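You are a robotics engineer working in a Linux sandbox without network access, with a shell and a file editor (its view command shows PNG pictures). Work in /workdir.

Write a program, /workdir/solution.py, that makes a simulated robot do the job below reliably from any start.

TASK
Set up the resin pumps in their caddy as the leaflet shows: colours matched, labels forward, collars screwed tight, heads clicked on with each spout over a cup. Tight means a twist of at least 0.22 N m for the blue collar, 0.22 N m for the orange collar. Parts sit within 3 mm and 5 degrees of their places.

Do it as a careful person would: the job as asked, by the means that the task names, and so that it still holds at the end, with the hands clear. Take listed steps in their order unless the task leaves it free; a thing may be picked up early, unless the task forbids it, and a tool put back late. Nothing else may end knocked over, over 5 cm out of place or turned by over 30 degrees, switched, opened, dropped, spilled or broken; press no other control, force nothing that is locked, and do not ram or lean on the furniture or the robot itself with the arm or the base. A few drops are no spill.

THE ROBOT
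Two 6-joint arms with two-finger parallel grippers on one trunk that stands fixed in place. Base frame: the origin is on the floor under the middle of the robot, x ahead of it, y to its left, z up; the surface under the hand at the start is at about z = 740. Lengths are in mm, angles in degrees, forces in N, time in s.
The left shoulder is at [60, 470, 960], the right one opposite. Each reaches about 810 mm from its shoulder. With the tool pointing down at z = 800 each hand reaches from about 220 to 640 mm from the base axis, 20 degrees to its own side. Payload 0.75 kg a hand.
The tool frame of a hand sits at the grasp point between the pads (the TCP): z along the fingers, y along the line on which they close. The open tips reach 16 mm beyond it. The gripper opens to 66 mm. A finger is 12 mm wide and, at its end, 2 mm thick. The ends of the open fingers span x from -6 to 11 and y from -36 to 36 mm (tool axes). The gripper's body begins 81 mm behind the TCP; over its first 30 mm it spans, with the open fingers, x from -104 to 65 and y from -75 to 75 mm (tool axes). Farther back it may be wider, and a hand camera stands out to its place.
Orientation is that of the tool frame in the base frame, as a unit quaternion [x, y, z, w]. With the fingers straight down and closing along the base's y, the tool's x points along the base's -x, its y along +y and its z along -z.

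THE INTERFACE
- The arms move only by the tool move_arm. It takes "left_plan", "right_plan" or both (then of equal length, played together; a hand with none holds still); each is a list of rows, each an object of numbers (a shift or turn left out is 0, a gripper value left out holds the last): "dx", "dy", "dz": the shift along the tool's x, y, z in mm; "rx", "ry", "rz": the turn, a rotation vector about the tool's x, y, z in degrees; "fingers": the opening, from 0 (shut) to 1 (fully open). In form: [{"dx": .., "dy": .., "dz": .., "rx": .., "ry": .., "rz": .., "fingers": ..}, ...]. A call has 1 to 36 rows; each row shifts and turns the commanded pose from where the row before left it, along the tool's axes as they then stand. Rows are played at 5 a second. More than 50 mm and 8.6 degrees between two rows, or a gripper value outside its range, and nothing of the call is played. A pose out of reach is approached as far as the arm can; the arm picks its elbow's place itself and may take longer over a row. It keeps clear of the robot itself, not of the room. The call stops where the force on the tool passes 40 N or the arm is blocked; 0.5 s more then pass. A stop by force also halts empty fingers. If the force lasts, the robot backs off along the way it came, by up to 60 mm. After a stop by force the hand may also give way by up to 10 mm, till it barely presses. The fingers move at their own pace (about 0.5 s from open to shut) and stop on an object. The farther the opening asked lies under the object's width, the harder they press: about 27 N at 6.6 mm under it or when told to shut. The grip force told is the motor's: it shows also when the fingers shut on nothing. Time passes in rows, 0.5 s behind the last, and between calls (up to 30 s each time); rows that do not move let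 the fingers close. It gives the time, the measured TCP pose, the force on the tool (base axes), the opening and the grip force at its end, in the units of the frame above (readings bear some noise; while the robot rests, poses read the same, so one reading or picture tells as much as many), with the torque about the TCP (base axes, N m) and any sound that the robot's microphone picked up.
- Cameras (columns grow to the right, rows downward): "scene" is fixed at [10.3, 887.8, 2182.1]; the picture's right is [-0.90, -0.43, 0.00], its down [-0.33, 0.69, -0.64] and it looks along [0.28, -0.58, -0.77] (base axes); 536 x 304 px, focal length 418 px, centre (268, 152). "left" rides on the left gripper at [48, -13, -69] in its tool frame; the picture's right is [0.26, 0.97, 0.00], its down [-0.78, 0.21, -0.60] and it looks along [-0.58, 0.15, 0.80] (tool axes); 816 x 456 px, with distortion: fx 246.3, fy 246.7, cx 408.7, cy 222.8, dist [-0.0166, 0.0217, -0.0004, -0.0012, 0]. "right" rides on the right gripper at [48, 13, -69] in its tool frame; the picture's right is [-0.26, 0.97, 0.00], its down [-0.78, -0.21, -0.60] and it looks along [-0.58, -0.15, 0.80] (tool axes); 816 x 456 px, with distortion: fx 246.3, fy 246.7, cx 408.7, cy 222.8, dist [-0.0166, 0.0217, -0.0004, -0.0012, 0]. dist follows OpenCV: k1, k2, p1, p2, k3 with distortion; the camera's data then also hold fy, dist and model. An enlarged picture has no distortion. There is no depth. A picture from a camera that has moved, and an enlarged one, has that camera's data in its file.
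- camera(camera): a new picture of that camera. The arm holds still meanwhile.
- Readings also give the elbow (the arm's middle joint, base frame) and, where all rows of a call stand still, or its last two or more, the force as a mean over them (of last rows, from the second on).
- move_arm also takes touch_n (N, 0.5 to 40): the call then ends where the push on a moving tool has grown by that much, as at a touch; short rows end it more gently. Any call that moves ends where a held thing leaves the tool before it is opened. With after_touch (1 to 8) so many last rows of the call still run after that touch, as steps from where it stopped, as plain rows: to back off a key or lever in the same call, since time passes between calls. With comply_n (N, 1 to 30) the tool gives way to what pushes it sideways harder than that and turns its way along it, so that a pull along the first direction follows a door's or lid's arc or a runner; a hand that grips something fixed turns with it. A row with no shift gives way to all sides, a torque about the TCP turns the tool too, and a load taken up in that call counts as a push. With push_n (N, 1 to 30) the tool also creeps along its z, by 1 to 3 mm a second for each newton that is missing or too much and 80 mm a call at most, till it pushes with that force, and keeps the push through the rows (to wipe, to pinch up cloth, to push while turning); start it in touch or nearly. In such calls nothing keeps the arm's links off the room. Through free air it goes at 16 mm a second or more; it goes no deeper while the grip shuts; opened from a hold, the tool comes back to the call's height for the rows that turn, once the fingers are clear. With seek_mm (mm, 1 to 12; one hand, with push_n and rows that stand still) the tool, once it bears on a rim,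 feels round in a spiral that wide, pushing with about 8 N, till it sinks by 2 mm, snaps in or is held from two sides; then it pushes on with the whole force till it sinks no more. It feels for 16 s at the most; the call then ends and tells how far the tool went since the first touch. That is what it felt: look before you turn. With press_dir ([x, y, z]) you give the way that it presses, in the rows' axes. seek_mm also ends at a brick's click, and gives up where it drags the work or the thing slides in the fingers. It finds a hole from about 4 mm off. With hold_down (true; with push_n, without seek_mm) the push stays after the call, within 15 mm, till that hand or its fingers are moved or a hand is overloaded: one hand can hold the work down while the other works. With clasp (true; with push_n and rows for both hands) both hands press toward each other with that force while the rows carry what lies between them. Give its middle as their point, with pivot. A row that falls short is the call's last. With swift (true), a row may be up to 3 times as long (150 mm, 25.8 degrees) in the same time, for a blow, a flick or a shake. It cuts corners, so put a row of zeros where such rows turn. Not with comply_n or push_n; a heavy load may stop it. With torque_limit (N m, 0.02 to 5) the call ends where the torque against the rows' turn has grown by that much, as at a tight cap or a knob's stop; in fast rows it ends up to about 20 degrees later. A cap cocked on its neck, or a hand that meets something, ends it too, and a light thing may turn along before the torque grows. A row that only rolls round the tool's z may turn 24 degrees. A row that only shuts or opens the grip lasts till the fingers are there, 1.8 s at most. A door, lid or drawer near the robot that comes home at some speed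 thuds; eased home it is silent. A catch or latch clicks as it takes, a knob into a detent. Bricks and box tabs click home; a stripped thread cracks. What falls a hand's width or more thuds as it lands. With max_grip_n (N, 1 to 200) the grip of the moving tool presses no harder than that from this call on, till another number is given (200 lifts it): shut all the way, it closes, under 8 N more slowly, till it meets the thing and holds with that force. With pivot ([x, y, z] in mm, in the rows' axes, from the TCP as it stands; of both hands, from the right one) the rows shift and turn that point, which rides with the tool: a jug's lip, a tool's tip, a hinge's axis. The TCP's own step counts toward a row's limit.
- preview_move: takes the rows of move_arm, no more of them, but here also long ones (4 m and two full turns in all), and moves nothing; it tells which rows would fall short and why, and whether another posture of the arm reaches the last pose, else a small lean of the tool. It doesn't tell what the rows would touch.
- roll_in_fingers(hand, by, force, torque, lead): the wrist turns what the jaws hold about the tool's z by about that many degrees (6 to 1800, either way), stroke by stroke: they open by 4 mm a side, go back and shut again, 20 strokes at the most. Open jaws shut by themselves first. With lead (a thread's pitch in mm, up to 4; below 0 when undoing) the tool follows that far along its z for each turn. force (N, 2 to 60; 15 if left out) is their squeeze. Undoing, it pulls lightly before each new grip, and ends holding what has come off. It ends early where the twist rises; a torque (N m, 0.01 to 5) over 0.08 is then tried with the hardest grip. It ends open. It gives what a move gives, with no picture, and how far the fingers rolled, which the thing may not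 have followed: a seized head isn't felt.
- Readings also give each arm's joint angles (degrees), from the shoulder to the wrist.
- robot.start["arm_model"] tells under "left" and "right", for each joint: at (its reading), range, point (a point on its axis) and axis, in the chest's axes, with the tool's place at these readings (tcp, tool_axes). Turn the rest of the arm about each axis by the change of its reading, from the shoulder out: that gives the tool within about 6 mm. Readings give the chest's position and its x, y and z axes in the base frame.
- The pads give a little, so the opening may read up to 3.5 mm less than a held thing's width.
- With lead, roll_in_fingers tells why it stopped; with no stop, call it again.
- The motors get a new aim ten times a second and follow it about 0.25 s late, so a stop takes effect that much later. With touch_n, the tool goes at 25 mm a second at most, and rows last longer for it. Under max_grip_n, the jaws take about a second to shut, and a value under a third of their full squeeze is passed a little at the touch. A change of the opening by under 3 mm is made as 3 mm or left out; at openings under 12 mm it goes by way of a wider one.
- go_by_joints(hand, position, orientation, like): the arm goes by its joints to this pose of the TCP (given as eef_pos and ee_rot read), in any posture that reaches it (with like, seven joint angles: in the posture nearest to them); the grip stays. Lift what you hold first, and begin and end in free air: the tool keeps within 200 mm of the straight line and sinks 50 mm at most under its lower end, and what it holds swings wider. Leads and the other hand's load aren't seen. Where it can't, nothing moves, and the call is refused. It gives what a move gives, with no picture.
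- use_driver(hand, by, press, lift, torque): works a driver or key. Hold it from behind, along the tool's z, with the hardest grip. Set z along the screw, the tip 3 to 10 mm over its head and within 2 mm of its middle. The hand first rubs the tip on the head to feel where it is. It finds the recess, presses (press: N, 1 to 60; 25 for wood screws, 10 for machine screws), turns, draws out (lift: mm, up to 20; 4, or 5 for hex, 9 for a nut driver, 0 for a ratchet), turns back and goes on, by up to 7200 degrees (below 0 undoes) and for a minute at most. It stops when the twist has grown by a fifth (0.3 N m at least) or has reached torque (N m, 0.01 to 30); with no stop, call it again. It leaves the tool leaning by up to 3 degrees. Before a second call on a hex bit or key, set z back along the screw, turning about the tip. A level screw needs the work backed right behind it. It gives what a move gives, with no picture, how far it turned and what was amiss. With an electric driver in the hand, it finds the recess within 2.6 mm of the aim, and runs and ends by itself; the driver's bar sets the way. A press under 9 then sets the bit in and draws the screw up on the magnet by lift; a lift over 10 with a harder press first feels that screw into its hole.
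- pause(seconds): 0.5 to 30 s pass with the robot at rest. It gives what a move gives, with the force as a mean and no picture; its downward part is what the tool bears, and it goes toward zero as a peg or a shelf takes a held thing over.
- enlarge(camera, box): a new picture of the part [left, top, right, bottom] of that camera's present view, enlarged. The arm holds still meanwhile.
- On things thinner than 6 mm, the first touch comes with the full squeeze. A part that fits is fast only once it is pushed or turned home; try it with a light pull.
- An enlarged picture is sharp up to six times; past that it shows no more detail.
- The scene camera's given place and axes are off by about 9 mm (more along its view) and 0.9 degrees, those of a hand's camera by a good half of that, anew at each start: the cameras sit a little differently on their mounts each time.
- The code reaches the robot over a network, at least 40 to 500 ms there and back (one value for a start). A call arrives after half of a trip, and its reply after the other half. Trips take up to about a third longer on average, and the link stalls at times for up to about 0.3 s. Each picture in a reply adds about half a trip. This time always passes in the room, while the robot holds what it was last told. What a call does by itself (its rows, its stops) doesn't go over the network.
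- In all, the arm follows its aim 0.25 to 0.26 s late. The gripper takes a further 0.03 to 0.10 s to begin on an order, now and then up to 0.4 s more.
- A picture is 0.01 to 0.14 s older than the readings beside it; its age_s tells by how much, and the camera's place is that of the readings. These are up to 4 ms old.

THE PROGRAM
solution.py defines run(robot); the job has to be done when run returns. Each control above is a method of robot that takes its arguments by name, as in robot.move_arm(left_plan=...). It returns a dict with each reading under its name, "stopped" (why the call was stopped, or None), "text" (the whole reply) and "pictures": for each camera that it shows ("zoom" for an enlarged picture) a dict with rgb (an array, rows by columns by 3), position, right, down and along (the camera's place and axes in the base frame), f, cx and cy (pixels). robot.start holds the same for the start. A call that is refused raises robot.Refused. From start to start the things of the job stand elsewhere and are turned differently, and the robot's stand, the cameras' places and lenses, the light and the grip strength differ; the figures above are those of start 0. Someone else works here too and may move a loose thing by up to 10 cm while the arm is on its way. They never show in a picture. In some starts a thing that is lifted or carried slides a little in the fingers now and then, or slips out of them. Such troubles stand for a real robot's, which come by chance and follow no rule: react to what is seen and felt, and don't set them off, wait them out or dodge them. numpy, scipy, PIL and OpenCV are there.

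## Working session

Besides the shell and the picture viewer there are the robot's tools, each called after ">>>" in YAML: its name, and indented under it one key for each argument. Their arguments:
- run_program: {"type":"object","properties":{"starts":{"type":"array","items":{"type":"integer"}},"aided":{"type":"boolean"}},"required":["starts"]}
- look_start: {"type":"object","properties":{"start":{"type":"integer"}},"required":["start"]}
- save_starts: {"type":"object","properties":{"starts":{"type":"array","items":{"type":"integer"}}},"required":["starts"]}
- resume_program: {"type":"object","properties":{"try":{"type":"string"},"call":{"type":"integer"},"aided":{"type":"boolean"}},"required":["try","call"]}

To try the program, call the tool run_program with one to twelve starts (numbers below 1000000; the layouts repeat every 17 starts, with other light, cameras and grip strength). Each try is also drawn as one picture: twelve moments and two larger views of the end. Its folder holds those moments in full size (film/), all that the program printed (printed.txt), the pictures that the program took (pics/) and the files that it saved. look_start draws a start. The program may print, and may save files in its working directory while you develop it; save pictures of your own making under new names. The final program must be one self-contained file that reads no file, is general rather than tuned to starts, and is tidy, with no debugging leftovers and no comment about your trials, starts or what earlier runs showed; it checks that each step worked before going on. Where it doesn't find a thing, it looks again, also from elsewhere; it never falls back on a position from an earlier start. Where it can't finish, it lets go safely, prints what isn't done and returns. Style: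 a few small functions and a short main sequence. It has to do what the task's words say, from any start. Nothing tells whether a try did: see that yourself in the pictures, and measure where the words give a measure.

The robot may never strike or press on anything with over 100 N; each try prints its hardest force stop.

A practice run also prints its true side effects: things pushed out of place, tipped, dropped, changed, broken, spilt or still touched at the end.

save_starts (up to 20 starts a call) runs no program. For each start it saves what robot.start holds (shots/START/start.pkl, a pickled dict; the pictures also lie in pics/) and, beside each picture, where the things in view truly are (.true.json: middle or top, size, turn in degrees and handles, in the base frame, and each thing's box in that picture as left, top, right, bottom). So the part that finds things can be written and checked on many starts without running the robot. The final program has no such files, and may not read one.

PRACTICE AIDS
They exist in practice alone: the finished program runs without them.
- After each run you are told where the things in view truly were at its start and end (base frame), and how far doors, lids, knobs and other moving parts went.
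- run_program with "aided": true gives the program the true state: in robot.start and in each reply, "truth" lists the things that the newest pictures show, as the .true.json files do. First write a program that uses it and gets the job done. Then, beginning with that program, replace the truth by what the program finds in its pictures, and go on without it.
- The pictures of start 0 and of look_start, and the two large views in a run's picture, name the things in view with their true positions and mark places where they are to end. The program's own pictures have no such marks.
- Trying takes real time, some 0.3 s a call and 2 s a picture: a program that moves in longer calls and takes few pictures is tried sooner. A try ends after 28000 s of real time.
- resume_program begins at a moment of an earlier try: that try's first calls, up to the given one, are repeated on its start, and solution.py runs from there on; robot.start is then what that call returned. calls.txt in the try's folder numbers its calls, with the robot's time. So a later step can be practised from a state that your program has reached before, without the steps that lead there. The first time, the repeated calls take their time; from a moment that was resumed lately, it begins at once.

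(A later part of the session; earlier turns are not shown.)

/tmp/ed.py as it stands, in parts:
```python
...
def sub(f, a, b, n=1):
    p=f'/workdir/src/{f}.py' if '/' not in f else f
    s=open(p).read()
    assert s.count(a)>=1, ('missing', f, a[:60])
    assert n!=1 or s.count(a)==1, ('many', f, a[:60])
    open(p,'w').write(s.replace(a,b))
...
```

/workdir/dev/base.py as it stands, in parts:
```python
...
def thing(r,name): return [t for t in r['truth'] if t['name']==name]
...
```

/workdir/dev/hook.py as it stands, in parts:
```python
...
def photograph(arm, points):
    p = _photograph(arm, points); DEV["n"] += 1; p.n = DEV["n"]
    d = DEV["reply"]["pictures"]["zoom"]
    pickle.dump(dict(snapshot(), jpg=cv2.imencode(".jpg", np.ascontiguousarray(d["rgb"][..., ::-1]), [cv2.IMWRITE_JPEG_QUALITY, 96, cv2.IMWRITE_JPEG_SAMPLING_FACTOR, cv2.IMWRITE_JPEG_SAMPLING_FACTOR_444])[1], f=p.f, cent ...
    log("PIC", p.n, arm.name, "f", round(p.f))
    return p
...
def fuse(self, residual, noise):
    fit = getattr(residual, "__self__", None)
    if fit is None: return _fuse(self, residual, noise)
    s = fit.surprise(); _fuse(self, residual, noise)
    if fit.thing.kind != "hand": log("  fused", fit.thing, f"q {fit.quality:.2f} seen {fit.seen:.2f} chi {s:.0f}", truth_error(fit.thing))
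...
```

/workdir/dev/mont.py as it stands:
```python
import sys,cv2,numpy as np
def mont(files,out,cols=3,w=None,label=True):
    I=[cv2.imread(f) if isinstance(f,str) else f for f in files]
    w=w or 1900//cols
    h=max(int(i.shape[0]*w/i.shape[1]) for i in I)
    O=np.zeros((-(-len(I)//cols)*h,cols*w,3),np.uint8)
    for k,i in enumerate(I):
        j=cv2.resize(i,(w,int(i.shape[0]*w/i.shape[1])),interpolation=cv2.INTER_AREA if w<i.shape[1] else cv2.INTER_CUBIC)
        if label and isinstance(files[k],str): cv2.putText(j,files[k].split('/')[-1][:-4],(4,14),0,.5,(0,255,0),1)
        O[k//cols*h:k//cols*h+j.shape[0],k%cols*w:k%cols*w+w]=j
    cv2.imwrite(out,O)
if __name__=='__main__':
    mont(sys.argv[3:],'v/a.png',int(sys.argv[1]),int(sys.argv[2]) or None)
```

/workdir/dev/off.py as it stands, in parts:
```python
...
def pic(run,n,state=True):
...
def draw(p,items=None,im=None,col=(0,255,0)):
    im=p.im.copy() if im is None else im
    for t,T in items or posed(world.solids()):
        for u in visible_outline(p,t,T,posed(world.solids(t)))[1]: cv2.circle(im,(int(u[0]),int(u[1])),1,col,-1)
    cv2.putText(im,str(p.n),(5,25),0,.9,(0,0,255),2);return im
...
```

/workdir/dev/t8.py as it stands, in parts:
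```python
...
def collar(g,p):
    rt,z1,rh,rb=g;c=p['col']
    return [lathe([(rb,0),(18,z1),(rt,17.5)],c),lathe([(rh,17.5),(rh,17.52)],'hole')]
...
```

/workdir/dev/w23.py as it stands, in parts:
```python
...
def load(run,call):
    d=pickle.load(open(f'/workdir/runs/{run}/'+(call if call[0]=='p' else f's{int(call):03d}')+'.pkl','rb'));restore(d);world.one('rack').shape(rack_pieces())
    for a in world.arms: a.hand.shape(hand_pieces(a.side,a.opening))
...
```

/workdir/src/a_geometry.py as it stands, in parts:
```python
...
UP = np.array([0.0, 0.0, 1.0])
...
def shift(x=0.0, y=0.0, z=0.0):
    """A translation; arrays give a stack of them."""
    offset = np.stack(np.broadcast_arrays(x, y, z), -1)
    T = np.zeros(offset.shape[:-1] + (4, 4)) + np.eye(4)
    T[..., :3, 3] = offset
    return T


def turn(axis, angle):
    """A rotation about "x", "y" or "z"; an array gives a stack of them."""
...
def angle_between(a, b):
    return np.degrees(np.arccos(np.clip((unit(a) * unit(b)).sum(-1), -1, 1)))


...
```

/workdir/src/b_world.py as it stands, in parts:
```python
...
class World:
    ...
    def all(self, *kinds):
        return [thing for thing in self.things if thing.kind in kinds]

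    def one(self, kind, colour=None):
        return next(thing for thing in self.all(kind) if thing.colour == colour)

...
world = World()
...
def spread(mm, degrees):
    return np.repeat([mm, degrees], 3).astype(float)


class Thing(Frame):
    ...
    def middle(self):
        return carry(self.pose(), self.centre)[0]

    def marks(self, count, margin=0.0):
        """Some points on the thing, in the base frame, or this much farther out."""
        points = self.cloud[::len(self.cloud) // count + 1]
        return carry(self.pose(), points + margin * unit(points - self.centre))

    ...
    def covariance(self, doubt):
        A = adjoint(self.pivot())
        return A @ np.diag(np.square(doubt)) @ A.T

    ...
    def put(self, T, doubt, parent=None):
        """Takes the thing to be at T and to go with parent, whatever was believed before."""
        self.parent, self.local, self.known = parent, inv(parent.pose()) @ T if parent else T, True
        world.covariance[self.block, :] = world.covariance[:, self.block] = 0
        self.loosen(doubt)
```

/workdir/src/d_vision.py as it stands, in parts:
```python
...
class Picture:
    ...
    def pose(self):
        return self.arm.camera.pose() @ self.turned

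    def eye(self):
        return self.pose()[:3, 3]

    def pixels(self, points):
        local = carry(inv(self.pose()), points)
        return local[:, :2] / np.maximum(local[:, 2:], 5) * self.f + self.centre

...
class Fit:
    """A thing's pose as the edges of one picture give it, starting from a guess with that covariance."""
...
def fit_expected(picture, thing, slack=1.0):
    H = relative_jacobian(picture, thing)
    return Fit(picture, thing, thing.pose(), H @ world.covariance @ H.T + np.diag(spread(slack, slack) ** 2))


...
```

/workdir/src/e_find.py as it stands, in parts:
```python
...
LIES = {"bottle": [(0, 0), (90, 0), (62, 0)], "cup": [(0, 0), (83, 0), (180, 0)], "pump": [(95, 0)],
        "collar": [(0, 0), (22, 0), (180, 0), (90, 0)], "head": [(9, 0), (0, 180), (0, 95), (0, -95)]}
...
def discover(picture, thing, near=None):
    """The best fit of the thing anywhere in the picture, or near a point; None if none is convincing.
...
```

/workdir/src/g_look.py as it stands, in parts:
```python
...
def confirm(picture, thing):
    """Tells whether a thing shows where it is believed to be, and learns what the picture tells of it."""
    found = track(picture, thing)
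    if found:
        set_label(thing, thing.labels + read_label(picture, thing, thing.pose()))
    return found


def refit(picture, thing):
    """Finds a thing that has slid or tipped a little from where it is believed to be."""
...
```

```bash
cd /workdir; cat src/f_plan.py src/h_grip.py
```

```text
# ---------------------------------------------------------------- reach and clearance

PADDING = 8


@functools.cache
def hand_balls(side, opening, padding):
    """Balls (x, y, z, radius) that cover a hand; the fingertips may come closer to things than the rest."""
    balls = []
    for piece in hand_pieces(side, opening):
        gap, radius = (7, max(padding, 0) / 4 - 4.5) if piece.colour == "finger" else (3 * max(padding, 4), padding)
        balls += [(*point, radius) for point in piece.skin(gap)]
    return np.array(balls)


def arm_cloud(arm):
    """Points on the hand, forearm and upper arm."""
    links, limb = arm.links(arm.joints()), [(30, 0), (30, FOREARM + 30)]
    return np.vstack([carry(arm.pose(), arm.hand.cloud), carry(links[2], lathe(limb, "robot", FLANGE, 8).skin(20)),
                      carry(links[1], lathe(limb, "robot", np.eye(4), 8).skin(20))])


class Room:
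    """What one arm has to keep clear of, leaving out the things named; the other arm may be about to descend."""

    def __init__(self, arm, *without, padding=PADDING, descent=0):
        self.arm, self.padding, other = arm, padding, arm.other()
        things = world.solids(arm.hand, arm.held, other.hand, *without)
        clouds = [carry(thing.pose(), thing.cloud) for thing in things] + [np.zeros((1, 3))]
        if other.hand not in without:
            clouds += list(arm_cloud(other) - np.linspace((0, 0, 0), descent * UP, 1 + int(descent / 15))[:, None])
        self.tree = cKDTree(np.vstack(clouds), balanced_tree=False, compact_nodes=False)
        planes = [piece.planes @ inv(thing.pose()) for thing in things for piece in thing.pieces] + [np.array([(0, 0, 1, 0)])]
        self.planes, self.firsts = np.vstack(planes), np.cumsum([0] + [len(some) for some in planes[:-1]])
        surveyed = all(thing.known for thing in world.all("rack", "bottle"))
        self.floor = TABLE if surveyed else TABLE + 165

    def gaps(self, points, radii=0.0, limit=40.0):
        """The least clearance, up to limit, of each stack of balls."""
        near = self.tree.query(points, distance_upper_bound=limit + np.max(radii))[0]
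        close = near < 7
        outside = np.maximum.reduceat(points[close] @ self.planes[:, :3].T + self.planes[:, 3], self.firsts, axis=1)
        near[close] = np.minimum(near[close], outside.min(1))
        x, y, z = np.moveaxis(points, -1, 0)
        robot = np.minimum(np.maximum(x - STAND_FRONT, z - STAND_TOP), np.hypot(x - MAST_X, y) - MAST_RADIUS)
        return np.minimum((np.min([near, robot, z - self.floor, world.wall + y, 720 - y], axis=0) - radii).min(-1), limit)

    def clearance(self, q, opening, load=None, limit=40.0):
        """The clearance of the arm, and of a load given as points in the tool frame, at each q."""
        links, balls = self.arm.links(q), hand_balls(self.arm.side, round(opening), self.padding)
        if load is not None:
            balls = np.vstack([balls, np.c_[load, np.ones(len(load))]])
        forearm = carry(links[2], np.linspace((0, 0, 0), (FOREARM, 0, 0), 7))
        return np.minimum(self.gaps(carry(links[-1], balls[:, :3]), balls[:, 3], limit), self.gaps(forearm, 45, limit))


def load_points(thing, in_hand):
    return carry(in_hand, thing.cloud[::len(thing.cloud) // 150 + 1]) if thing else None


def strain(q):
    """How awkward a posture is for fine work: 0 at ease, infinite where it will not do."""
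    room = np.minimum(q - JOINT_LIMITS[0], JOINT_LIMITS[1] - q).min(-1)
    bend = np.abs(q[..., 4])
    cost = ramp(room, 25, 0) * 2 + ramp(bend, 35, 12) * 2 + ramp(q[..., 2], 55, 22) * 2 + ramp(np.abs(q[..., 3]), 60, 170)
    return np.where((room > 0) & (bend > 12) & (q[..., 2] > 22), cost, np.inf)


def travel(a, b):
    return norm((a - b) * (1, 1, 1, 0.7, 0.7, 0.5), axis=-1)


def postures(arm, *stages):
    """For stacks of poses that follow each other closely: the best joint angles of each, and their strain."""
    q = np.array([[arm.inverse(T, bend) for T in stages] for bend in (1, -1)])
    cost = strain(q).max(1)
    cost[np.abs(np.diff(q, axis=1)).max((1, 3), initial=0) > 60] = np.inf
    best, each = cost.argmin(0), np.arange(cost.shape[1])
    return np.swapaxes(q[best, :, each], 0, 1), cost[best, each]


def joint_path(stops):
    """Joint angles along straight lines through the stops; while the wrist is almost straight, only its bend changes."""
    corners, bend = [stops[0]], np.eye(6)[4]
    for a, b in zip(stops, stops[1:]):
        if a[4] * b[4] < 0 or min(abs(a[4]), abs(b[4])) < 12:
            before, after = np.maximum(np.abs([a[4], b[4]]) - 12, 1e-6)
            middle = a + (b - a) * before / (before + after)
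            corners += [middle + bend * (np.clip(end[4], -12, 12) - middle[4]) for end in (a, b)]
        corners.append(b)
    return np.vstack([np.linspace(a, b, int(travel(a, b) / 1.5) + 2)[1:] for a, b in zip(corners, corners[1:])])


def dangles(thing, grips):
    """Whether these grips take a bottle by its neck, so that it swings if the hand tips."""
    return (thing.kind == "bottle") & (norm(grips[..., :3, 3] - BOTTLE_WEIGHT, axis=-1) > 45)


def hanging(arm):
    return arm.held and dangles(arm.held, inv(arm.held.local)) and arm.held.pose()[2, 2] > 0.8


def levelled(arm, q, axis):
    """These postures with the tool turned about its grasp point so that an axis of it is upright; NaN where it cannot be."""
    poses = arm.forward(q)
    poses[..., :3, :3] = aligning((poses[..., :3, :3] * axis[..., None, :]).sum(-1), UP)[..., :3, :3] @ poses[..., :3, :3]
    level = arm.inverse(poses, np.sign(q[..., 4]))
    return np.where((level > JOINT_LIMITS[0]) & (level < JOINT_LIMITS[1]), level, np.nan)


def route(arm, goal, opening):
    """Joint angles that lead clear of everything to goal, rising on the way where that is needed."""
    start, room = arm.joints(), Room(arm)
    load = load_points(arm.held, arm.held and arm.held.local)
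    raised = [np.array([0, -lift, 0.3 * lift, 0, 0, 0]) for lift in (0, 6, 14, 26, 42)]
    vias = sorted(([start + a, goal + b] for a in raised for b in raised),
                  key=lambda via: travel(via[0], start) + travel(via[1], goal))
    scatter = raised[2] + np.random.default_rng(0).normal(size=(300, 2, 6)) * (14, 14, 18, 25, 25, 25)
    vias += list(np.array([start, goal]) + scatter[np.argsort(travel(scatter, 0).sum(1))])

    def clearance(q):
        swung = arm.forward(q)[:, None, :3, 3] - np.outer((60, 95), UP)
        return np.minimum(room.clearance(q, opening, load, 25), room.gaps(swung, 30) if hanging(arm) else 25)

    ends = clearance(np.array([start, goal]))
    for level, margin, via in itertools.product((True, False)[not hanging(arm):], (22, 10), vias):
        path = joint_path(np.vstack([start, np.clip(via, *JOINT_LIMITS), goal]))
        path = levelled(arm, path, arm.held.local[:3, 2]) if level else path
        if np.all(np.abs(np.diff(np.vstack([start, path, goal]), axis=0)) < 8):
            need = np.minimum(np.minimum(ends[0] + travel(path, start) - 4, ends[1] + travel(path, goal) - 4), margin)
            if all(np.all(clearance(path[k::5]) >= need[k::5]) for k in range(min(5, len(path)))):
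                return path
    raise Trouble(f"no clear way for the {arm.name} arm")


def follow_range(arm, room, poses, posture, opening):
    """The joint angles for as many of these tool poses as the arm can go through from a posture."""
    path = arm.inverse(poses, np.sign(posture[4]))
    path = path[:np.r_[np.abs(np.diff(np.vstack([posture, path]), axis=0)).max(1) < 25, False].argmin()]
    if not len(path):
        return path
    good = np.isfinite(strain(path)) & (room.clearance(path, opening) > 6) | (travel(path, posture) < 4)
    return path[:np.r_[good, False].argmin()]


def go(arm, goal, opening=None):
    """Moves to these joint angles; the fingers keep their grip, or take this opening on the way."""
    for _ in range(5):
        if abs(arm.readings[4]) < 5:
            bend_wrist(arm, np.sign(goal[4]))
        path = route(arm, goal, max(arm.opening, opening or 0))
        stopped = follow(arm, path, *((28, 6.5) if arm.held else (40, 8.2)), opening=opening)
        if stopped and stopped != FELL_SHORT:
            raise Trouble(f"the {arm.name} arm was stopped: {stopped}")
        if travel(arm.joints(), goal) < 12:
            return
    raise Trouble(f"the {arm.name} arm did not get there")


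def park(arm):
    goal = arm.inverse(shift(270, 480 * arm.side, 1000) @ turn("y", 180), 1)
    if travel(arm.joints(), goal) > 10:
        go(arm, goal)


def viewpoints(arm, target, distance, slant, unlike=(), thing=None, descent=0):
    """Ever better (cost, posture) that show target from about this distance and slant, unlike the directions named."""
    heading, tilt, roll, far = combos(range(0, 360, 20), (3, 18, 32, 46, 60, 72), range(0, 360, 30), (1, 1.3, 1.7, 2.3))
    sight = shift(*target) @ turn("z", heading) @ turn("y", 180 - tilt) @ turn("z", roll) @ shift(z=-distance * far)
    (q,), cost = postures(arm, sight @ turn("x", -22) @ inv(arm.camera.local))
    cost = cost / 2 + np.abs(tilt - slant) / 15 + (far - 1) * 3 + travel(q, arm.joints()) / 70
    for direction in unlike:
        cost += 4 * ramp(angle_between(sight[:, :3, 2], direction), 50, 0)
    idle = () if arm.other().held else (arm.other().hand,)
    room, load = Room(arm, *idle, descent=descent), load_points(arm.held, arm.held and arm.held.local)
    marks = thing.marks(30) if thing else np.array([target])
    others, least = posed(world.solids(thing, arm.held, arm.hand, *idle)), np.inf
    for k in np.argsort(cost):
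        if cost[k] < least and room.clearance(q[k], FULL_OPENING, load) > 25:
            eye = sight[k, :3, 3]
            hidden = np.mean(cast(eye, unit(marks - eye), others)[0] < norm(marks - eye, axis=1) - 8)
            if cost[k] + 6 * hidden < least:
                least = cost[k] + 6 * hidden
                yield least, q[k]


# ---------------------------------------------------------------- choosing grips

# Where each kind may be pinched: height on its axis, width, step between the headings that suit, and a cost.
GRIP_SITES = {"bottle": [(119, 27.4, 15, 0.0), (80, 56, 90, 1.0), (55, 56, 90, 1.0)],
              "pump": [(9, 14, 15, 0.0), (27, 8, 15, 0.3)],
              "collar": [(10, 35.7, 15, 0.0)],
              "head": [(19, 26, 15, 0.0), (2, 17, 15, 0.5)],
              "cup": [(31, 35, 15, 0.0), (16, 32, 15, 0.5)]}
SQUEEZE = {"caddy": 200, "bottle": 200, "pump": 200, "collar": 200, "head": 200, "cup": 6}
HEADINGS = np.arange(0, 360, 15)
BACK_OFF = 45.0


def opening_for(width):
    return min(width + 20, FULL_OPENING)


def depth_inside(pieces, points):
    """How deep the deepest of the points lies in the pieces; below 0 if all are outside."""
    return max(-(points @ piece.planes[:, :3].T + piece.planes[:, 3]).max(1).min() for piece in pieces)


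class Grips:
    """Tool poses in a thing's frame, by heading about its axis and by kind of grip, with widths and costs."""

    def __init__(self, poses, widths, costs=0.0, headings=HEADINGS):
        self.poses = turn("z", headings)[:, None] @ poses
        self.widths, self.costs = np.array(widths), costs + np.zeros(self.poses.shape[:2])

    def one(self, grip):
        return self.poses[grip], self.widths[grip[1]]


@functools.cache
def grips_on(thing):
    """The grips in which the fingers touch nothing of the thing but the place they pinch."""
    kinds = [(*site, lean, short) for site in GRIP_SITES[thing.kind] for lean in range(-180, 180, 10) for short in (0, 5, 10)]
    height, width, step, cost, lean, short = np.transpose(kinds)
    grips = Grips(shift(z=height) @ turn("y", 180 + lean) @ shift(z=-short), width, cost + (short / 10) ** 2)
    if thing.kind == "cup":  # its tilt doesn't show to a camera that is level with its rim
        eye = (grips.poses @ world.arms[0].mount)[..., 2, 3]
        grips.costs += 1.5 * ramp(np.abs(eye - thing.corners[:, 2].max()), 16, 8)
    hands = {width: hand_pieces(1, width + 5) + hand_pieces(-1, width + 5)[4:5] for width in set(width)}
    period = (SYMMETRY[thing.kind] or 15) // 15
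    for heading, kind in itertools.product(range(period), range(len(kinds))):
        in_hand = inv(grips.poses[heading, kind])
        if HEADINGS[heading] % step[kind] or depth_inside(hands[width[kind]], carry(in_hand, thing.cloud)) > -1.6:
            grips.costs[heading::period, kind] = np.inf
    return grips


class Options:
    """What it costs one arm to take a thing at pose T, or to leave it there, with each of the grips."""

    def __init__(self, arm, thing, T, rise, grips=None, padding=PADDING):
        self.arm, self.grips = arm, grips or grips_on(thing)
        self.room = Room(arm, thing, arm.other().hand, padding=padding)
        self.costs, self.checked = self.grips.costs.copy(), set()
        self.q, usable = np.zeros((3, *self.costs.shape, 6)), np.isfinite(self.costs)
        tool = T @ self.grips.poses[usable]
        self.q[:, usable], cost = postures(arm, tool @ shift(z=-BACK_OFF), tool, shift(z=rise) @ tool)
        self.costs[usable] += cost
        self.dangles = dangles(thing, self.grips.poses[0])
        if thing.kind == "bottle":
            self.costs[usable] += 6 * ramp(norm((tool[:, :3, 3] - carry(T, BOTTLE_WEIGHT))[:, :2], axis=1), 15, 55)

    def check(self, grip):
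        """Adds to a grip's cost for want of clearance; tells whether that was done before."""
        if grip in self.checked:
            return True
        self.checked.add(grip)
        back, at, up = self.q[:, grip[0], grip[1]]
        opening = opening_for(self.grips.widths[grip[1]])
        gap = self.room.clearance(at, opening, limit=16)
        if gap > 4:
            gap = min(gap, self.room.clearance(np.array([back, (back + at) / 2, (at + up) / 2, up]), opening, limit=16).min())
        self.costs[grip] += 3 * ramp(gap, 16, 4) ** 2 if gap > 4 else np.inf
        return False

    def ranked(self):
        """The usable grips, the cheapest first."""
        given = np.zeros(self.costs.shape)
        while np.isfinite((self.costs + given).min()):
            grip = np.unravel_index((self.costs + given).argmin(), given.shape)
            if self.check(grip):
                given[grip] = np.inf
                yield grip


def detour(options, a, b):
    """What it costs to carry the thing between postures: more if the wrist bends over, or if a bottle would swing."""
    a, b = np.broadcast_arrays(a, b)
    cost = np.nan_to_num(ramp(travel(a, b), 90, 270) + 2.5 * (a[..., 4] * b[..., 4] < 0))
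    risky = options.dangles & (np.abs(a[..., 4] * b[..., 4]) > 0)
    if risky.any():
        between = np.linspace(a[risky], b[risky], 5)[1:-1]
        axes = np.broadcast_to(options.grips.poses[..., 2, :3], a[..., :3].shape)[risky]
        cost[risky] += 4 * ~np.all(np.abs(levelled(options.arm, between, axes) - between) < 60, axis=(0, 2))
    return cost


def best_pair(take, leave, extra):
    """The cheapest grip for both taking and leaving a thing, given the extra cost of each heading it may end in."""
    turns = np.flatnonzero(np.isfinite(extra))
    ahead = (turns[:, None] + np.arange(len(HEADINGS))) % len(HEADINGS)
    extra = extra[turns, None, None] + detour(take, take.q[2], leave.q[2][ahead])
    while len(turns):
        totals = take.costs + leave.costs[ahead] + extra
        index, heading, kind = np.unravel_index(totals.argmin(), totals.shape)
        if not np.isfinite(totals.min()):
            break
        if take.check((heading, kind)) and leave.check((ahead[index, heading], kind)):
            return totals.min(), (heading, kind)
    return np.inf, None


@functools.cache
def swept_hand(side, width):
    """The pieces of a hand as it closes on this width, and points on them."""
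    pairs = zip(hand_pieces(side, width), hand_pieces(side, opening_for(width)))
    pieces = [Piece(np.vstack([shut.corners, wide.corners]), shut.colour) for shut, wide in pairs]
    return pieces, np.vstack([piece.skin(4 if piece.colour == "finger" else 16) for piece in pieces])


def hand_gap(giver, first, second):
    """How far apart two hands stay that hold one thing; each grip is a pose and a width."""
    pieces, points = swept_hand(giver.side, first[1])[0], swept_hand(-giver.side, second[1])[1]
    points = carry(inv(first[0]) @ second[0], points)
    fingers = [piece for piece in pieces if piece.colour == "finger"]
    return min(-depth_inside(fingers, points), -depth_inside([p for p in pieces if p not in fingers], points) - 6)


def best_handover(take, leave, extra):
    """The cheapest pair of grips for one hand to take a thing and the other to leave it: cost and both grips."""
    firsts, ends = list(itertools.islice(take.ranked(), 250)), list(itertools.islice(leave.ranked(), 250))
    seconds = {}
    for (heading, kind), turned in itertools.product(ends, np.flatnonzero(np.isfinite(extra))):
        grip = ((heading - turned) % len(HEADINGS), kind)
        seconds[grip] = min(seconds.get(grip, np.inf), leave.costs[heading, kind] + extra[turned])
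    best = (np.inf, None, None)
    if firsts and seconds:
        ways = [np.array([take.grips.poses[grip][:3, 2] for grip in grips]) for grips in (firsts, seconds)]
        facing = angle_between(ways[0][:, None], ways[1])
        costs = np.add.outer([take.costs[grip] for grip in firsts], list(seconds.values())) + 6 * ramp(facing, 130, 60) ** 2
        for i, j in zip(*np.unravel_index(np.argsort(costs, axis=None)[:4000], costs.shape)):
            if costs[i, j] >= best[0]:
                break
            first, second = firsts[i], list(seconds)[j]
            gap = hand_gap(take.arm, take.grips.one(first), leave.grips.one(second))
            if gap > 3 and costs[i, j] + 2 * ramp(gap, 9, 3) < best[0]:
                best = (costs[i, j] + 2 * ramp(gap, 9, 3), first, second)
    return best


# ---------------------------------------------------------------- planning a transfer

REST_SPOTS = [(245, 55), (250, 120), (330, 70), (490, -90), (260, -220), (260, 220), (270, -320), (520, -160)]
LIFT = {"bottle": 45, "pump": 135, "collar": 40, "head": 40, "cup": 30}
PUMP_HEIGHTS = (140, 128, 106, 26)


class Place:
    """Where a thing is to go: a pose on a base (None for the table), and the extra cost of each heading.

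    The heights are those above it at which to stop and look; below the last but 10 mm, the fit gets tight.
    """

    def __init__(self, thing, base, local, heights, extra=None):
        self.thing, self.base, self.local, self.heights, self.extra = thing, base, local, heights, extra
        if extra is None:
            self.extra = np.where((HEADINGS == 0) | (SYMMETRY[thing.kind] == 0), 0, np.inf)

    def pose(self):
        return self.base.pose() @ self.local if self.base else self.local

    def options(self):
        return [Options(arm, self.thing, self.pose(), self.heights[0]) for arm in world.arms]


def free_spots(thing, radius):
    room = Room(world.arms[0], thing, world.arms[1].hand)
    return [spot for spot in REST_SPOTS if room.tree.query((*spot, TABLE + 10))[0] > radius + 12]


def rest_places(thing, goal=None):
    """Free places where the thing can stand, each costed by the way on from there to a goal."""
    if thing.kind == "pump":
        places = [(world.one("rack"), shift(*RACK_HOLE[thing.colour]), PUMP_HEIGHTS)]
    else:
        places = [(None, shift(*spot, TABLE), (30, 10)) for spot in free_spots(thing, norm(thing.corners[:, :2], axis=1).max())]
    for where in places:
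        place = Place(thing, *where, np.full(len(HEADINGS), 3.0))
        for turned in range(len(HEADINGS) if goal else 0):
            extra = np.roll(goal.extra, turned)
            place.extra[turned] += min(best_pair(*pair, extra)[0] for pair in zip(goal.options, place.options))
        yield place


def lying_places(arm):
    """Free places for the held thing, in whatever turn lets the hand bring it lowest."""
    thing, balls = arm.held, hand_balls(arm.side, round(opening_for(arm.width)), PADDING)
    heading, lean, roll = combos(range(0, 360, 45), range(0, 81, 20), range(0, 360, 45))
    tools = turn("z", heading) @ turn("y", 180 + lean) @ turn("z", roll)
    x, y, z = carry(tools @ thing.local, thing.centre)[:, 0].T
    lowest = np.minimum(carry(tools @ thing.local, thing.corners)[..., 2].min(1),
                        (carry(tools, balls[:, :3])[..., 2] - balls[:, 3]).min(1) - 5)
    choices = []
    for spot in free_spots(thing, thing.radius):
        poses = shift(spot[0] - x, spot[1] - y, TABLE - lowest) @ tools
        costs = postures(arm, poses, shift(z=30) @ poses)[1] + (z - lowest) / 5
        choices += [(costs[k], poses[k] @ thing.local) for k in np.argsort(costs)[:6]]
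    return [Place(thing, None, T, (30, 10)) for _, T in sorted(choices, key=lambda choice: choice[0])]


def plan_transfer(thing, goal, padding):
    """The best first leg towards a place: cost, the first hand's options and grip, the second's grip or None, and its end."""
    takes = [Options(arm, thing, thing.pose(), LIFT[thing.kind], padding=padding) for arm in world.arms]
    plans = [(np.inf, None, None, None, None)]

    def carrying(place):
        for take, leave in zip(takes, place.options):
            cost, grip = best_pair(take, leave, place.extra)
            plans.append((cost, take, grip, None, place))

    def passing(place):
        for take, leave in zip(takes, place.options[::-1]):
            cost, grip, second = best_handover(take, leave, place.extra)
            plans.append((cost + 6, take, grip, second, place))

    def least():
        return min(plans, key=lambda plan: plan[0])

    if goal:
        carrying(goal)
    if least()[0] > 4.5:
        rests = [place for place in rest_places(thing, goal) if norm(place.pose()[:3, 3] - thing.pose()[:3, 3]) > 30]
        for place in rests:
            carrying(place)
        if least()[0] > 8 and goal:
            passing(goal)
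        for place in sorted(rests, key=lambda place: place.extra.min())[:3]:
            if least()[0] > 8 + place.extra.min():
                passing(place)
    return least()


def meeting(giver, thing, grip):
    """The postures in which one hand offers the thing and the other waits short of this grip on it."""
    turns = np.zeros((1500, 4, 4)) + np.eye(4)
    turns[:, :3, :3] = Rotation.random(len(turns), random_state=0).as_matrix()
    spots = np.random.default_rng(0).uniform((280, -70, 960), (400, 70, 1050), (len(turns), 3))
    poses, taker, back = shift(*spots.T) @ turns, giver.other(), shift(z=-BACK_OFF)
    giving, first = postures(giver, poses @ inv(thing.local), poses @ inv(thing.local) @ back)
    taking, second = postures(taker, poses @ grip @ back, poses @ grip)
    apart = (giver.links(giving[0])[3] - taker.links(taking[1])[3])[:, 1, 3] * giver.side
    cost = first + second + 4 * ramp(apart, 300, 100) + travel(giving[0], giver.joints()) / 100
    if thing.kind == "bottle":
        cost += angle_between(poses[:, :3, 2], UP) / 15
    rooms = Room(giver, taker.hand), Room(taker, giver.hand, thing)
    for k in np.argsort(cost)[:np.isfinite(cost).sum()]:
        if (rooms[0].clearance(giving[:, k], giver.opening, load_points(thing, thing.local)).min() > 25
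                and rooms[1].clearance(taking[:, k], FULL_OPENING).min() > 25):
            return giving[0, k], taking[0, k]
    raise Trouble(f"the hands cannot meet over the {thing}")
```

```bash
cd /workdir; cat > dev/w40.py <<'E'
from off import *
run='062_start8507'
ims=[]
for n in (124,125,126,127,128,129,130,131,141):
    p=pic(run,n)
    c=world.one('collar','blue')
    T=c.pose()
    flip=shift(*c.centre)@turn('y',180)@shift(*-c.centre)
    a=fit_expected(p,c,0.5)
    b=Fit(p,c,a.T@flip,np.diag(spread(1,1)**2))
    b2=Fit(p,c,a.T@flip,c.covariance(spread(3,10)))
    d=discover(p,c,c.middle())
    print(n,c.parent and c.parent.__class__.__name__,'as believed q %.2f tilt %.0f'%(a.quality,angle_between(a.T[:3,2],UP)),'flipped q %.2f  wide %.2f tilt %.0f'%(b.quality,b2.quality,angle_between(b2.T[:3,2],UP)), 'disc',d and (round(d.quality,2),round(angle_between(d.T[:3,2],UP))))
    ims.append(draw(p,[(c,a.T)]));ims.append(draw(p,[(c,b2.T)],col=(0,0,255)))
mont(ims,'/workdir/v/a.png',4,450)
E
cd dev; python w40.py
```

```text
124 None as believed q 0.98 tilt 16 flipped q 0.58  wide 0.66 tilt 163 disc (np.float64(0.99), 17)
125 None as believed q 0.63 tilt 17 flipped q 0.66  wide 0.70 tilt 164 disc (np.float64(0.96), 179)
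126 None as believed q 0.50 tilt 16 flipped q 0.52  wide 0.95 tilt 179 disc (np.float64(0.96), 179)
127 None as believed q 0.91 tilt 0 flipped q 0.99  wide 1.00 tilt 178 disc None
128 None as believed q 0.77 tilt 0 flipped q 0.95  wide 0.96 tilt 179 disc (np.float64(0.76), 0)
129 None as believed q 0.82 tilt 0 flipped q 0.96  wide 0.97 tilt 179 disc (np.float64(0.97), 179)
130 None as believed q 0.81 tilt 0 flipped q 0.87  wide 0.88 tilt 176 disc (np.float64(0.88), 176)
131 Arm as believed q 0.78 tilt 1 flipped q 0.90  wide 0.91 tilt 179 disc None
141 Thing as believed q 0.83 tilt 0 flipped q 0.96  wide 0.97 tilt 179 disc None
```

View /workdir/v/a.png

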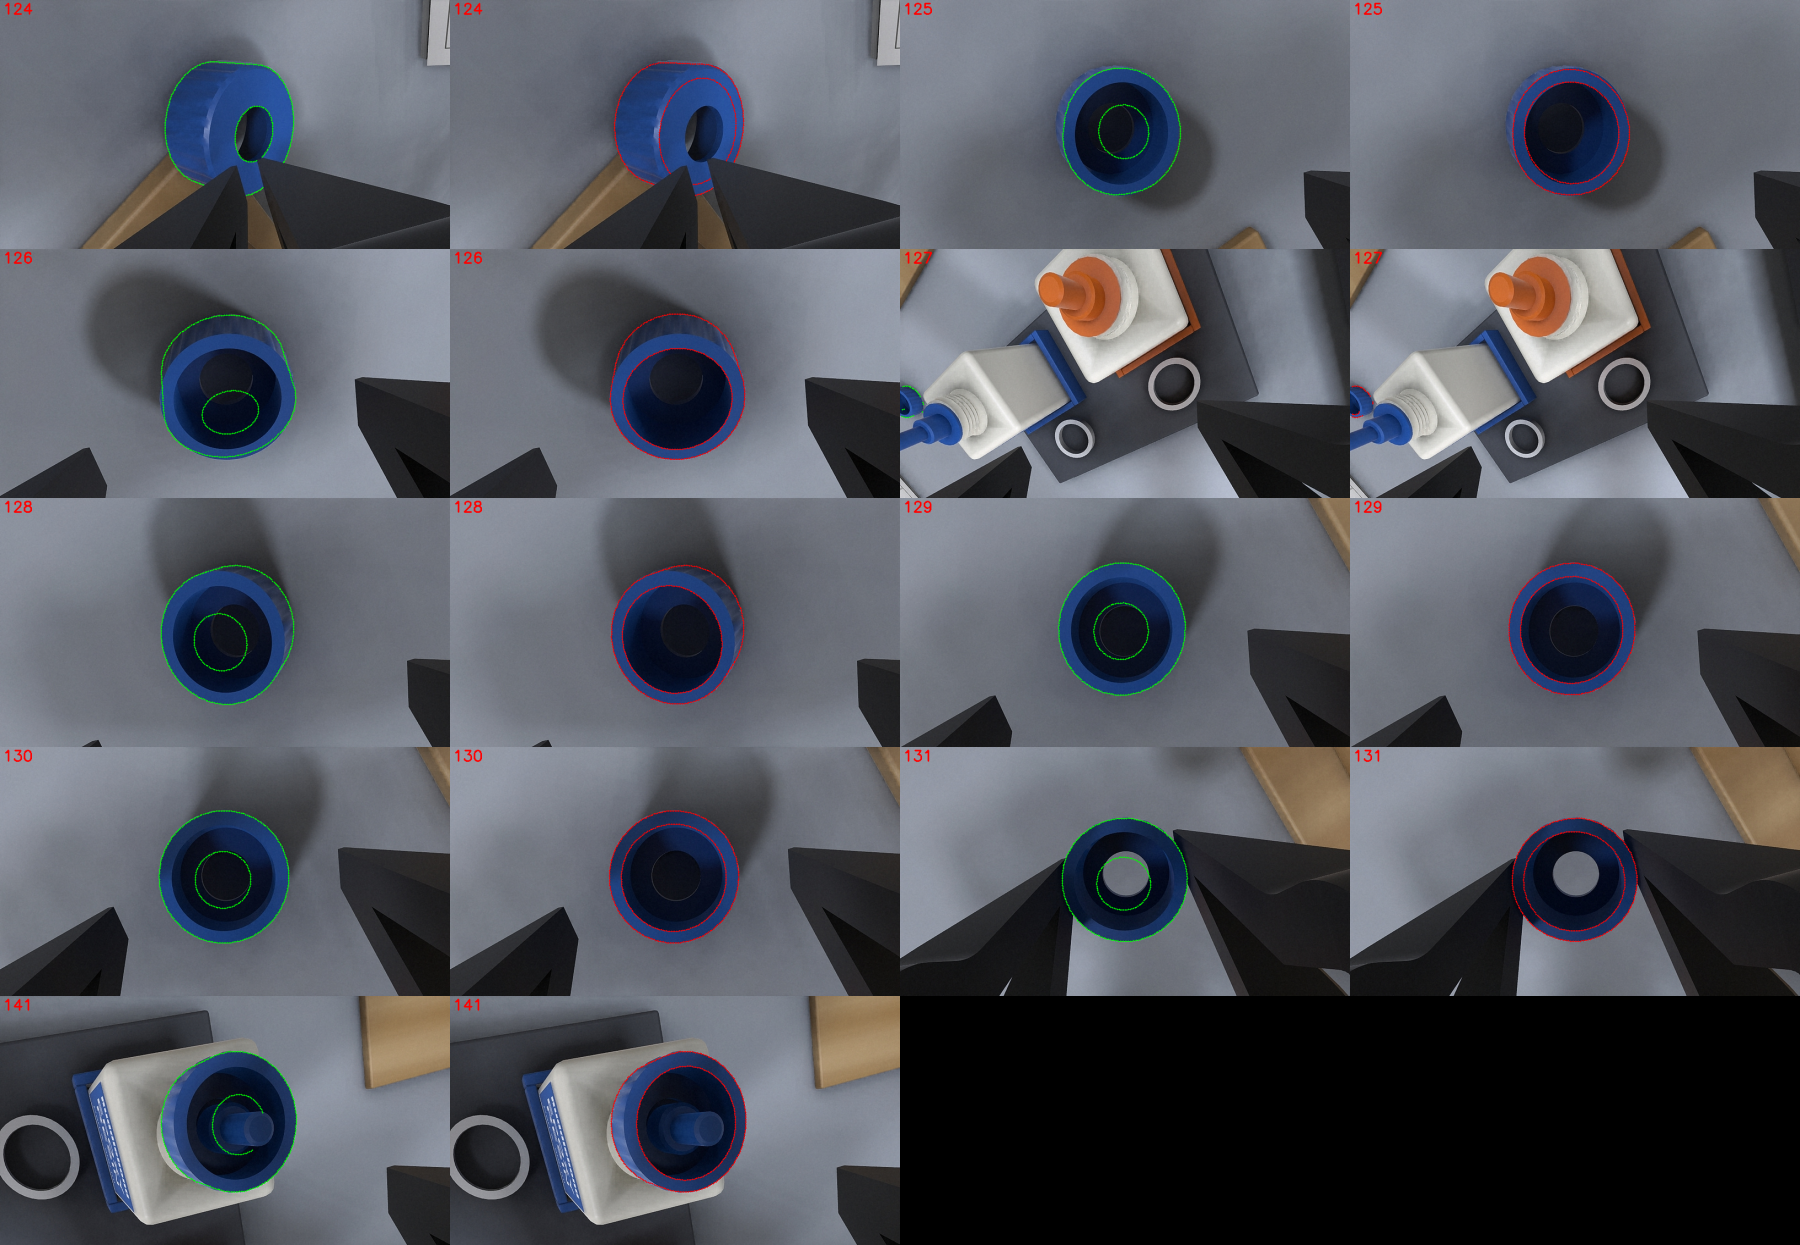

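```bash
cd /workdir; nproc; cat > dev/w41.py <<'E'
from off import *
import multiprocessing as mp
def job(run):
    out=[]
    for f in sorted(glob.glob(f'/workdir/runs/{run}/p*.pkl')):
        n=int(f[-7:-4])
        d=pickle.load(open(f,'rb'))
        try: p=pic(run,n)
        except Exception as e: continue
        for c in world.all('collar'):
            if not c.known or c.fast: continue
            u=p.pixels(c.middle())[0]; r=c.radius*p.f/norm(c.middle()-p.eye())
            if r<70 or norm(u-p.size/2)>200: continue
            flip=shift(*c.centre)@turn('y',180)@shift(*-c.centre)
            a0=fit_expected(p,c,0.5)
            if a0.quality<0.5: continue
            a,b=(Fit(p,c,T,c.covariance(spread(3,10))) for T in (a0.T,a0.T@flip))
            kind='table' if c.parent is None else 'held' if c.parent in world.arms else 'on'
            look_=angle_between(p.eye()-c.middle(),a0.T[:3,2])
            out.append((run,n,c.colour,kind,round(look_),round(a0.quality,2),round(a.quality,2),round(b.quality,2)))
    return out
runs=[os.path.basename(r) for g in sys.argv[1:] for r in sorted(glob.glob('/workdir/runs/'+g))]
with mp.Pool(4) as P: R=sum(P.map(job,runs),[])
pickle.dump(R,open('/tmp/flip.pkl','wb'))
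for kind in ('table','held','on'):
    X=[r for r in R if r[3]==kind and '8507' not in r[0]]
    d=np.array([r[7]-max(r[5],r[6]) for r in X])
    print(kind,len(X),np.percentile(d,[0,5,50,95,99,100]).round(2).tolist())
    for r in X:
        if r[7]-max(r[5],r[6])>0.0: print('   ',r)
print([r[1:] for r in R if '8507' in r[0] and r[2]=='blue'])
E
cd dev; time OMP_NUM_THREADS=1 python w41.py '061_*' '062_*' | sed 's/np.float64//g'
```

```text
2
table 233 [-0.5, -0.45, -0.4, -0.34, -0.31, 0.0]
held 456 [-0.58, -0.44, -0.33, -0.01, 0.01, 0.04]
    ('061_start6812', 117, 'blue', 'held', 89, (0.93), (0.97), (0.98))
    ('061_start8504', 187, 'blue', 'held', 88, (0.78), (0.92), (0.93))
    ('061_start8506', 117, 'blue', 'held', 85, (0.91), (0.94), (0.98))
    ('062_start8508', 158, 'orange', 'held', 86, (0.82), (0.81), (0.86))
    ('062_start8508', 160, 'orange', 'held', 88, (0.88), (0.88), (0.89))
    ('062_start8513', 125, 'blue', 'held', 86, (0.9), (0.91), (0.95))
    ('062_start8514', 156, 'blue', 'held', 86, (0.93), (0.91), (0.95))
on 233 [-0.47, -0.44, -0.37, -0.32, -0.29, -0.2]
[(28, 'blue', 'table', 31, (0.95), (0.96), (0.56)), (41, 'blue', 'table', 30, (0.95), (0.95), (0.55)), (122, 'blue', 'table', 31, (0.96), (0.95), (0.56)), (123, 'blue', 'table', 45, (0.98), (0.98), (0.62)), (124, 'blue', 'table', 45, (0.98), (0.99), (0.66)), (125, 'blue', 'table', 12, (0.63), (0.64), (0.7)), (126, 'blue', 'table', 39, (0.5), (0.75), (0.95)), (128, 'blue', 'table', 19, (0.77), (0.77), (0.96)), (129, 'blue', 'table', 3, (0.82), (0.83), (0.97)), (130, 'blue', 'table', 5, (0.81), (0.83), (0.88)), (131, 'blue', 'held', 10, (0.78), (0.77), (0.91)), (132, 'blue', 'held', 11, (0.74), (0.74), (0.9)), (133, 'blue', 'held', 11, (0.76), (0.76), (0.9)), (135, 'blue', 'held', 11, (0.75), (0.76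), (0.9)), (136, 'blue', 'held', 88, (0.97), (0.98), (1.0)), (137, 'blue', 'held', 11, (0.76), (0.76), (0.93)), (138, 'blue', 'held', 83, (0.7), (0.8), (0.95)), (139, 'blue', 'held', 11, (0.79), (0.79), (0.93)), (140, 'blue', 'held', 75, (0.54), (0.66), (0.85)), (141, 'blue', 'on', 19, (0.83), (0.85), (0.97)), (142, 'blue', 'on', 21, (0.81), (0.82), (0.95)), (143, 'blue', 'on', 25, (0.81), (0.81), (0.94)), (146, 'blue', 'on', 28, (0.8), (0.85), (0.95)), (147, 'blue', 'on', 26, (0.8), (0.84), (0.93)), (148, 'blue', 'held', 17, (0.76), (0.76), (0.88)), (149, 'blue', 'held', 16, (0.71), (0.72), (0.87)), (150, 'blue', 'held', 16, (0.71), (0.72), (0.86)), (151, 'blue', 'held', 89, (0.87), (0.9), (0.87)), (152, 'blue', 'held', 17, (0.69), (0.7), (0.84)), (153, 'blue', 'held', 88, (0.94), (0.96), (0.98)), (154, 'blue', 'held', 17, (0.76), (0.77), (0.87)), (155, 'blue', 'held', 80, (0.8), (0.8), (0.87)), (156, 'blue', 'held', 18, (0.73), (0.42), (0.87)), (157, 'blue', 'held', 74, (0.77), (0.79), (0.98)), (158, 'blue', 'on', 20, (0.79), (0.81), (0.97)), (159, 'blue', 'on', 21, (0.79), (0.82), (0.96)), (160, 'blue', 'on', 24, (0.79), (0.8), (0.95)), (162, 'blue', 'on', 19, (0.51), (0.59), (0.95)), (163, 'blue', 'on', 21, (0.82), (0.83), (0.96)), (164, 'blue', 'on', 24, (0.82), (0.82), (0.95)), (165, 'blue', 'on', 19, (0.52), (0.55), (0.96)), (166, 'blue', 'on', 46, (0.79), (0.79), (0.95)), (168, 'blue', 'on', 18, (0.8), (0.8), (0.96)), (169, 'blue', 'on', 21, (0.83), (0.84), (0.97)), (170, 'blue', 'on', 25, (0.82), (0.83), (0.97)), (172, 'blue', 'on', 18, (0.53), (0.61), (0.97)), (173, 'blue', 'on', 20, (0.82), (0.85), (0.96)), (174, 'blue', 'on', 24, (0.8), (0.84), (0.96))]
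real	7m19.125s
user	14m16.865s
sys	0m5.819s
```

```bash
cd /workdir; cat dev/ed.py dev/mkres dev/m_col.py build.sh; cat > /tmp/e.py <<'E'
import sys; sys.path.insert(0,'/workdir/dev')
from ed import sub
sub('g_look','''def recognise(arm, thing):
    """Looks at a thing from where the arm stands, and round about if it has moved; tells whether it was found."""
    picture = photograph(arm, thing.marks(100, 12))
    if confirm(picture, thing) or thing.kind in LIES and refit(picture, thing):
        return True
''','''def check_way_up(picture, collar):
    """A collar has the same outline either way up; takes it to be turned over if its hole fits better so."""
    over = collar.pose() @ shift(*collar.centre) @ turn("y", 180) @ shift(*-collar.centre)
    same, other = (Fit(picture, collar, T, collar.covariance(spread(3, 10))) for T in (collar.pose(), over))
    if other.quality > same.quality + 0.08:
        collar.put(other.T, spread(6, 8), collar.parent)
        world.fuse(other.residual, other.noise)


def recognise(arm, thing):
    """Looks at a thing from where the arm stands, and round about if it has moved; tells whether it was found."""
    picture = photograph(arm, thing.marks(100, 12))
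    if confirm(picture, thing) or thing.kind in LIES and refit(picture, thing):
        if thing.kind == "collar" and not thing.fast:
            check_way_up(picture, thing)
        return True
''')
E
python /tmp/e.py; grep -n "mark\|MARK" dev/hook.py | head; grep -n "install" runs/062_start8507/printed.txt | head -20
```

```text
import sys
def sub(f, a, b, n=1):
    p=f'/workdir/src/{f}.py' if '/' not in f else f
    s=open(p).read()
    assert s.count(a)>=1, ('missing', f, a[:60])
    assert n!=1 or s.count(a)==1, ('many', f, a[:60])
    open(p,'w').write(s.replace(a,b))
def between(f, a, b, new):
    """replace from start of a up to (not including) b; b=None: to the end"""
    p=f'/workdir/src/{f}.py'; s=open(p).read(); i=s.index(a); j=s.index(b,i+1) if b else len(s)
    open(p,'w').write(s[:i]+new+s[j:])
#!/bin/bash
# mkres RUN CALL|pNNN main.py : dev build that resumes from the mark at that call (or the state at a picture)
cd /workdir; python3 - "$@" <<'P'
import sys,base64,zlib,pickle
run,call,main=sys.argv[1:4]
d=pickle.load(open(f'runs/{run}/'+(call if call[0]=='p' else f's{int(call):03d}')+'.pkl','rb'));d.pop('jpg',0)
b=base64.b64encode(zlib.compress(pickle.dumps(d))).decode()
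open('/tmp/res_main.py','w').write(f'\nimport base64, zlib\nSTATE = zlib.decompress(base64.b64decode("{b}"))\n'+open(main).read())
P
./build.sh dev /tmp/res_main.py

def run(robot):
    resume(robot, STATE)
    attempt(install, world.one("collar", "blue"), "blue")
#!/bin/bash
# ./build.sh            final program;  ./build.sh dev [main.py]  with hooks
cd /workdir
if [ -z "$1" ]; then cat src/*.py > solution.py
elif [ -n "$2" ]; then cat src/*.py $2 dev/hook.py > solution.py
else cat src/*.py dev/hook.py > solution.py; fi
python3 -m py_compile solution.py && wc -l solution.py
72:        if name in MARK: pickle.dump(snapshot(), open(f"s{DEV['calls']:03d}.pkl", "wb"))
99:MARK = ("bring_caddy", "install", "tighten", "click_on", "aim_spout")
100:for name in MARK + ("plan_transfer", "pick_up", "hand_over", "set_down", "locate", "let_go", "settle", "recover", "ease_down", "wiggle", "call_watcher", "refit", "drag_caddy", "scan", "draw_out"):
103:    """world as it was at a mark of an earlier try"""
```

```bash
cd /workdir; ls runs/062_start8507/s*.pkl; cat dev/lg; dev/lg 062_start8507 355 402 | cut -c1-220 | head -70
```

```text
runs/062_start8507/s071.pkl
runs/062_start8507/s110.pkl
runs/062_start8507/s189.pkl
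runs/062_start8507/s275.pkl
runs/062_start8507/s320.pkl
runs/062_start8507/s363.pkl
runs/062_start8507/s397.pkl
runs/062_start8507/s440.pkl
runs/062_start8507/s499.pkl
runs/062_start8507/s539.pkl
runs/062_start8507/s600.pkl
runs/062_start8507/s602.pkl
runs/062_start8507/s652.pkl
runs/062_start8507/s654.pkl
runs/062_start8507/s704.pkl
runs/062_start8507/s706.pkl
#!/bin/bash
# lg run from to : compact log
awk -v a=${2:-0} -v b=${3:-99999} '{n=substr($1,2)+0} n>=a && n<=b' /workdir/runs/$1/log.txt | grep -v 'settle\|>> ease\|>> refit' | sed -e 's/ t[0-9]*\]/]/; s/move_arm //; s/  */ /g; s/\[ /[/g; s/ {} / /; s/ err / /; s/fused //' | cut -c1-${W:-170}
[355] right 3 [285.0, -113.6, 908.4] F [-1.6, -6.6, 2.2] w 5.0 
[355] fine [0. -0. -3.] z 884.8
[356] right 3 [285.3, -113.4, 908.3] F [-1.0, -0.9, 6.9] w 5.0 
[356] fine [-0. -0. -3.] z 884.7
[357] right 3 [285.5, -113.4, 908.2] F [-2.2, -4.0, 9.4] w 5.0 
[358] right 4 [285.8, -112.8, 908.1] F [0.9, 3.0, 5.1] w 4.8 
[358] << ease_down 0.5
[359] left 17 [267.2, 483.4, 997.4] F [3.9, -0.6, 1.5] w 66.0 
[359] >> let_go right 25.0
[360] right 2 [285.8, -113.1, 908.4] F [0.3, -4.1, 0.5] w 24.8 
[361] right 6 [254.7, -94.9, 935.2] F [0.1, -1.5, -5.0] w 24.8 
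[361] >> locate orange pump 1
[362] right 5 [229.7, -83.0, 950.3] F [-0.8, -0.5, -4.5] w 66.0 
[363] PIC 121 right f 978
[363] orange pump q 0.98 seen 0.69 chi 0 [-1.7 -2. -0.5] tilt 0/0 yaw -75/-76
[363] SITS orange pump [1.4 -0.3 0.5 -0. ]
[363] >> install blue collar blue
[363] >> locate blue collar 1
[364] right 17 [593.5, -218.9, 806.1] F [-10.4, -8.2, 2.5] w 66.0 
[365] PIC 122 right f 844
[365] blue collar q 0.95 seen 1.00 chi 1 [-3.5 -0.6 1.9] tilt 16/16 yaw -7/-168
[365] SITS blue collar [262.9 -133.6 16.4 0. ]
[365] >> plan_transfer blue collar 8
[365] << plan none
[365] >> plan_transfer blue collar 0
[365] << plan none
[365] >> plan_transfer blue collar -4
[365] << plan none
[365] >> draw_out blue collar
[366] right 34 [593.8, -219.3, 812.5] F [-10.3, -8.5, 2.1] w 5.0 
[367] right 4 [593.9, -224.2, 806.2] F [2.6, 2.5, 2.7] w 5.0 
[368] right 5 [594.2, -224.9, 808.2] F [6.8, 5.4, -5.1] w 5.0 
[369] PIC 123 right f 825
[369] blue collar q 0.98 seen 0.96 chi 0 [-3.4 -0.7 1.8] tilt 16/16 yaw -7/-168
[370] right 5 [603.1, -232.7, 794.5] F [-11.2, -7.6, 3.0] w 5.0 
[371] PIC 124 right f 762
[371] blue collar q 0.98 seen 0.86 chi 0 [-3.4 -0.7 1.8] tilt 16/16 yaw -7/-168
[372] right 4 [615.3, -243.6, 785.5] F [-10.4, -5.4, 3.1] w 5.0 
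[372] fine [-0.3 -0.5 -3. ] z 773.1
[373] right 3 [615.6, -243.9, 783.1] F [-7.3, -4.9, 3.0] w 5.0 
[373] fine [-0.5 -0.3 -3. ] z 770.7
[374] right 3 [616.0, -244.2, 781.2] F [-5.2, -3.9, 3.5] w 5.0 
[374] fine [-0.8 -0. -3. ] z 768.8
[375] right 3 [615.6, -243.3, 778.7] F [-1.9, -0.6, 2.4] w 5.0 
[375] fine [-0.5 -0.7 -3. ] z 766.3
[376] right 3 [615.5, -243.4, 778.2] F [-5.8, -3.1, 5.4] w 4.8 
[376] fine [-0.4 -0.7 -3. ] z 765.8
[377] right 3 [617.2, -244.5, 777.5] F [-7.7, -3.9, 6.1] w 4.5 
[377] fine [-0. 0. -3.] z 765.2
[378] right 3 [616.3, -244.9, 774.3] F [-8.3, -5.4, 6.7] w 4.5 
[378] fine [-1.1 0.5 0. ] z 762.0
[379] right 3 [616.4, -244.6, 774.1] F [-3.5, -2.5, 7.1] w 4.5 
[379] fine [-1.1 0.3 0. ] z 761.8
[380] right 3 [616.4, -244.5, 774.2] F [-4.3, -1.6, 6.5] w 4.5 
[380] fine [-1.1 0.2 -3. ] z 761.9
[381] right 3 [616.3, -244.4, 773.9] F [-5.6, -4.2, 9.9] w 4.2 
[381] fine [-1. 0.1 0. ] z 761.5
[382] right 3 [616.3, -244.1, 774.0] F [-8.9, -6.3, 7.5] w 4.2 
[382] fine [-0.9 -0.1 -3. ] z 761.5
[383] right 3 [616.5, -244.0, 773.8] F [-9.3, -6.4, 11.3] w 4.2 
[383] fine [-0. -0. -3.] z 761.3
[384] right 3 [616.8, -243.9, 773.7] F [-6.2, -3.2, 13.2] w 4.5 
[385] right 4 [617.1, -243.6, 773.7] F [2.8, 2.4, 6.9] w 4.5 
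[385] << ease_down 5.7
[386] right 3 [618.2, -242.9, 773.4] F [0.3, 1.6, 11.8] w 4.8 
[387] right 12 [578.0, -181.7, 762.3] F [-2.5, 0.7, 2.3] w 5.0 
[388] right 6 [573.5, -180.4, 770.8] F [12.2, 11.6, -5.4] w 5.0 
[388] >> let_go right 0
[389] right 2 [573.1, -180.9, 770.6] F [11.6, 10.9, -5.9] w 0.0 
[390] right 6 [556.1, -164.5, 806.3] F [9.6, 10.0, -3.9] w 0.0 
```

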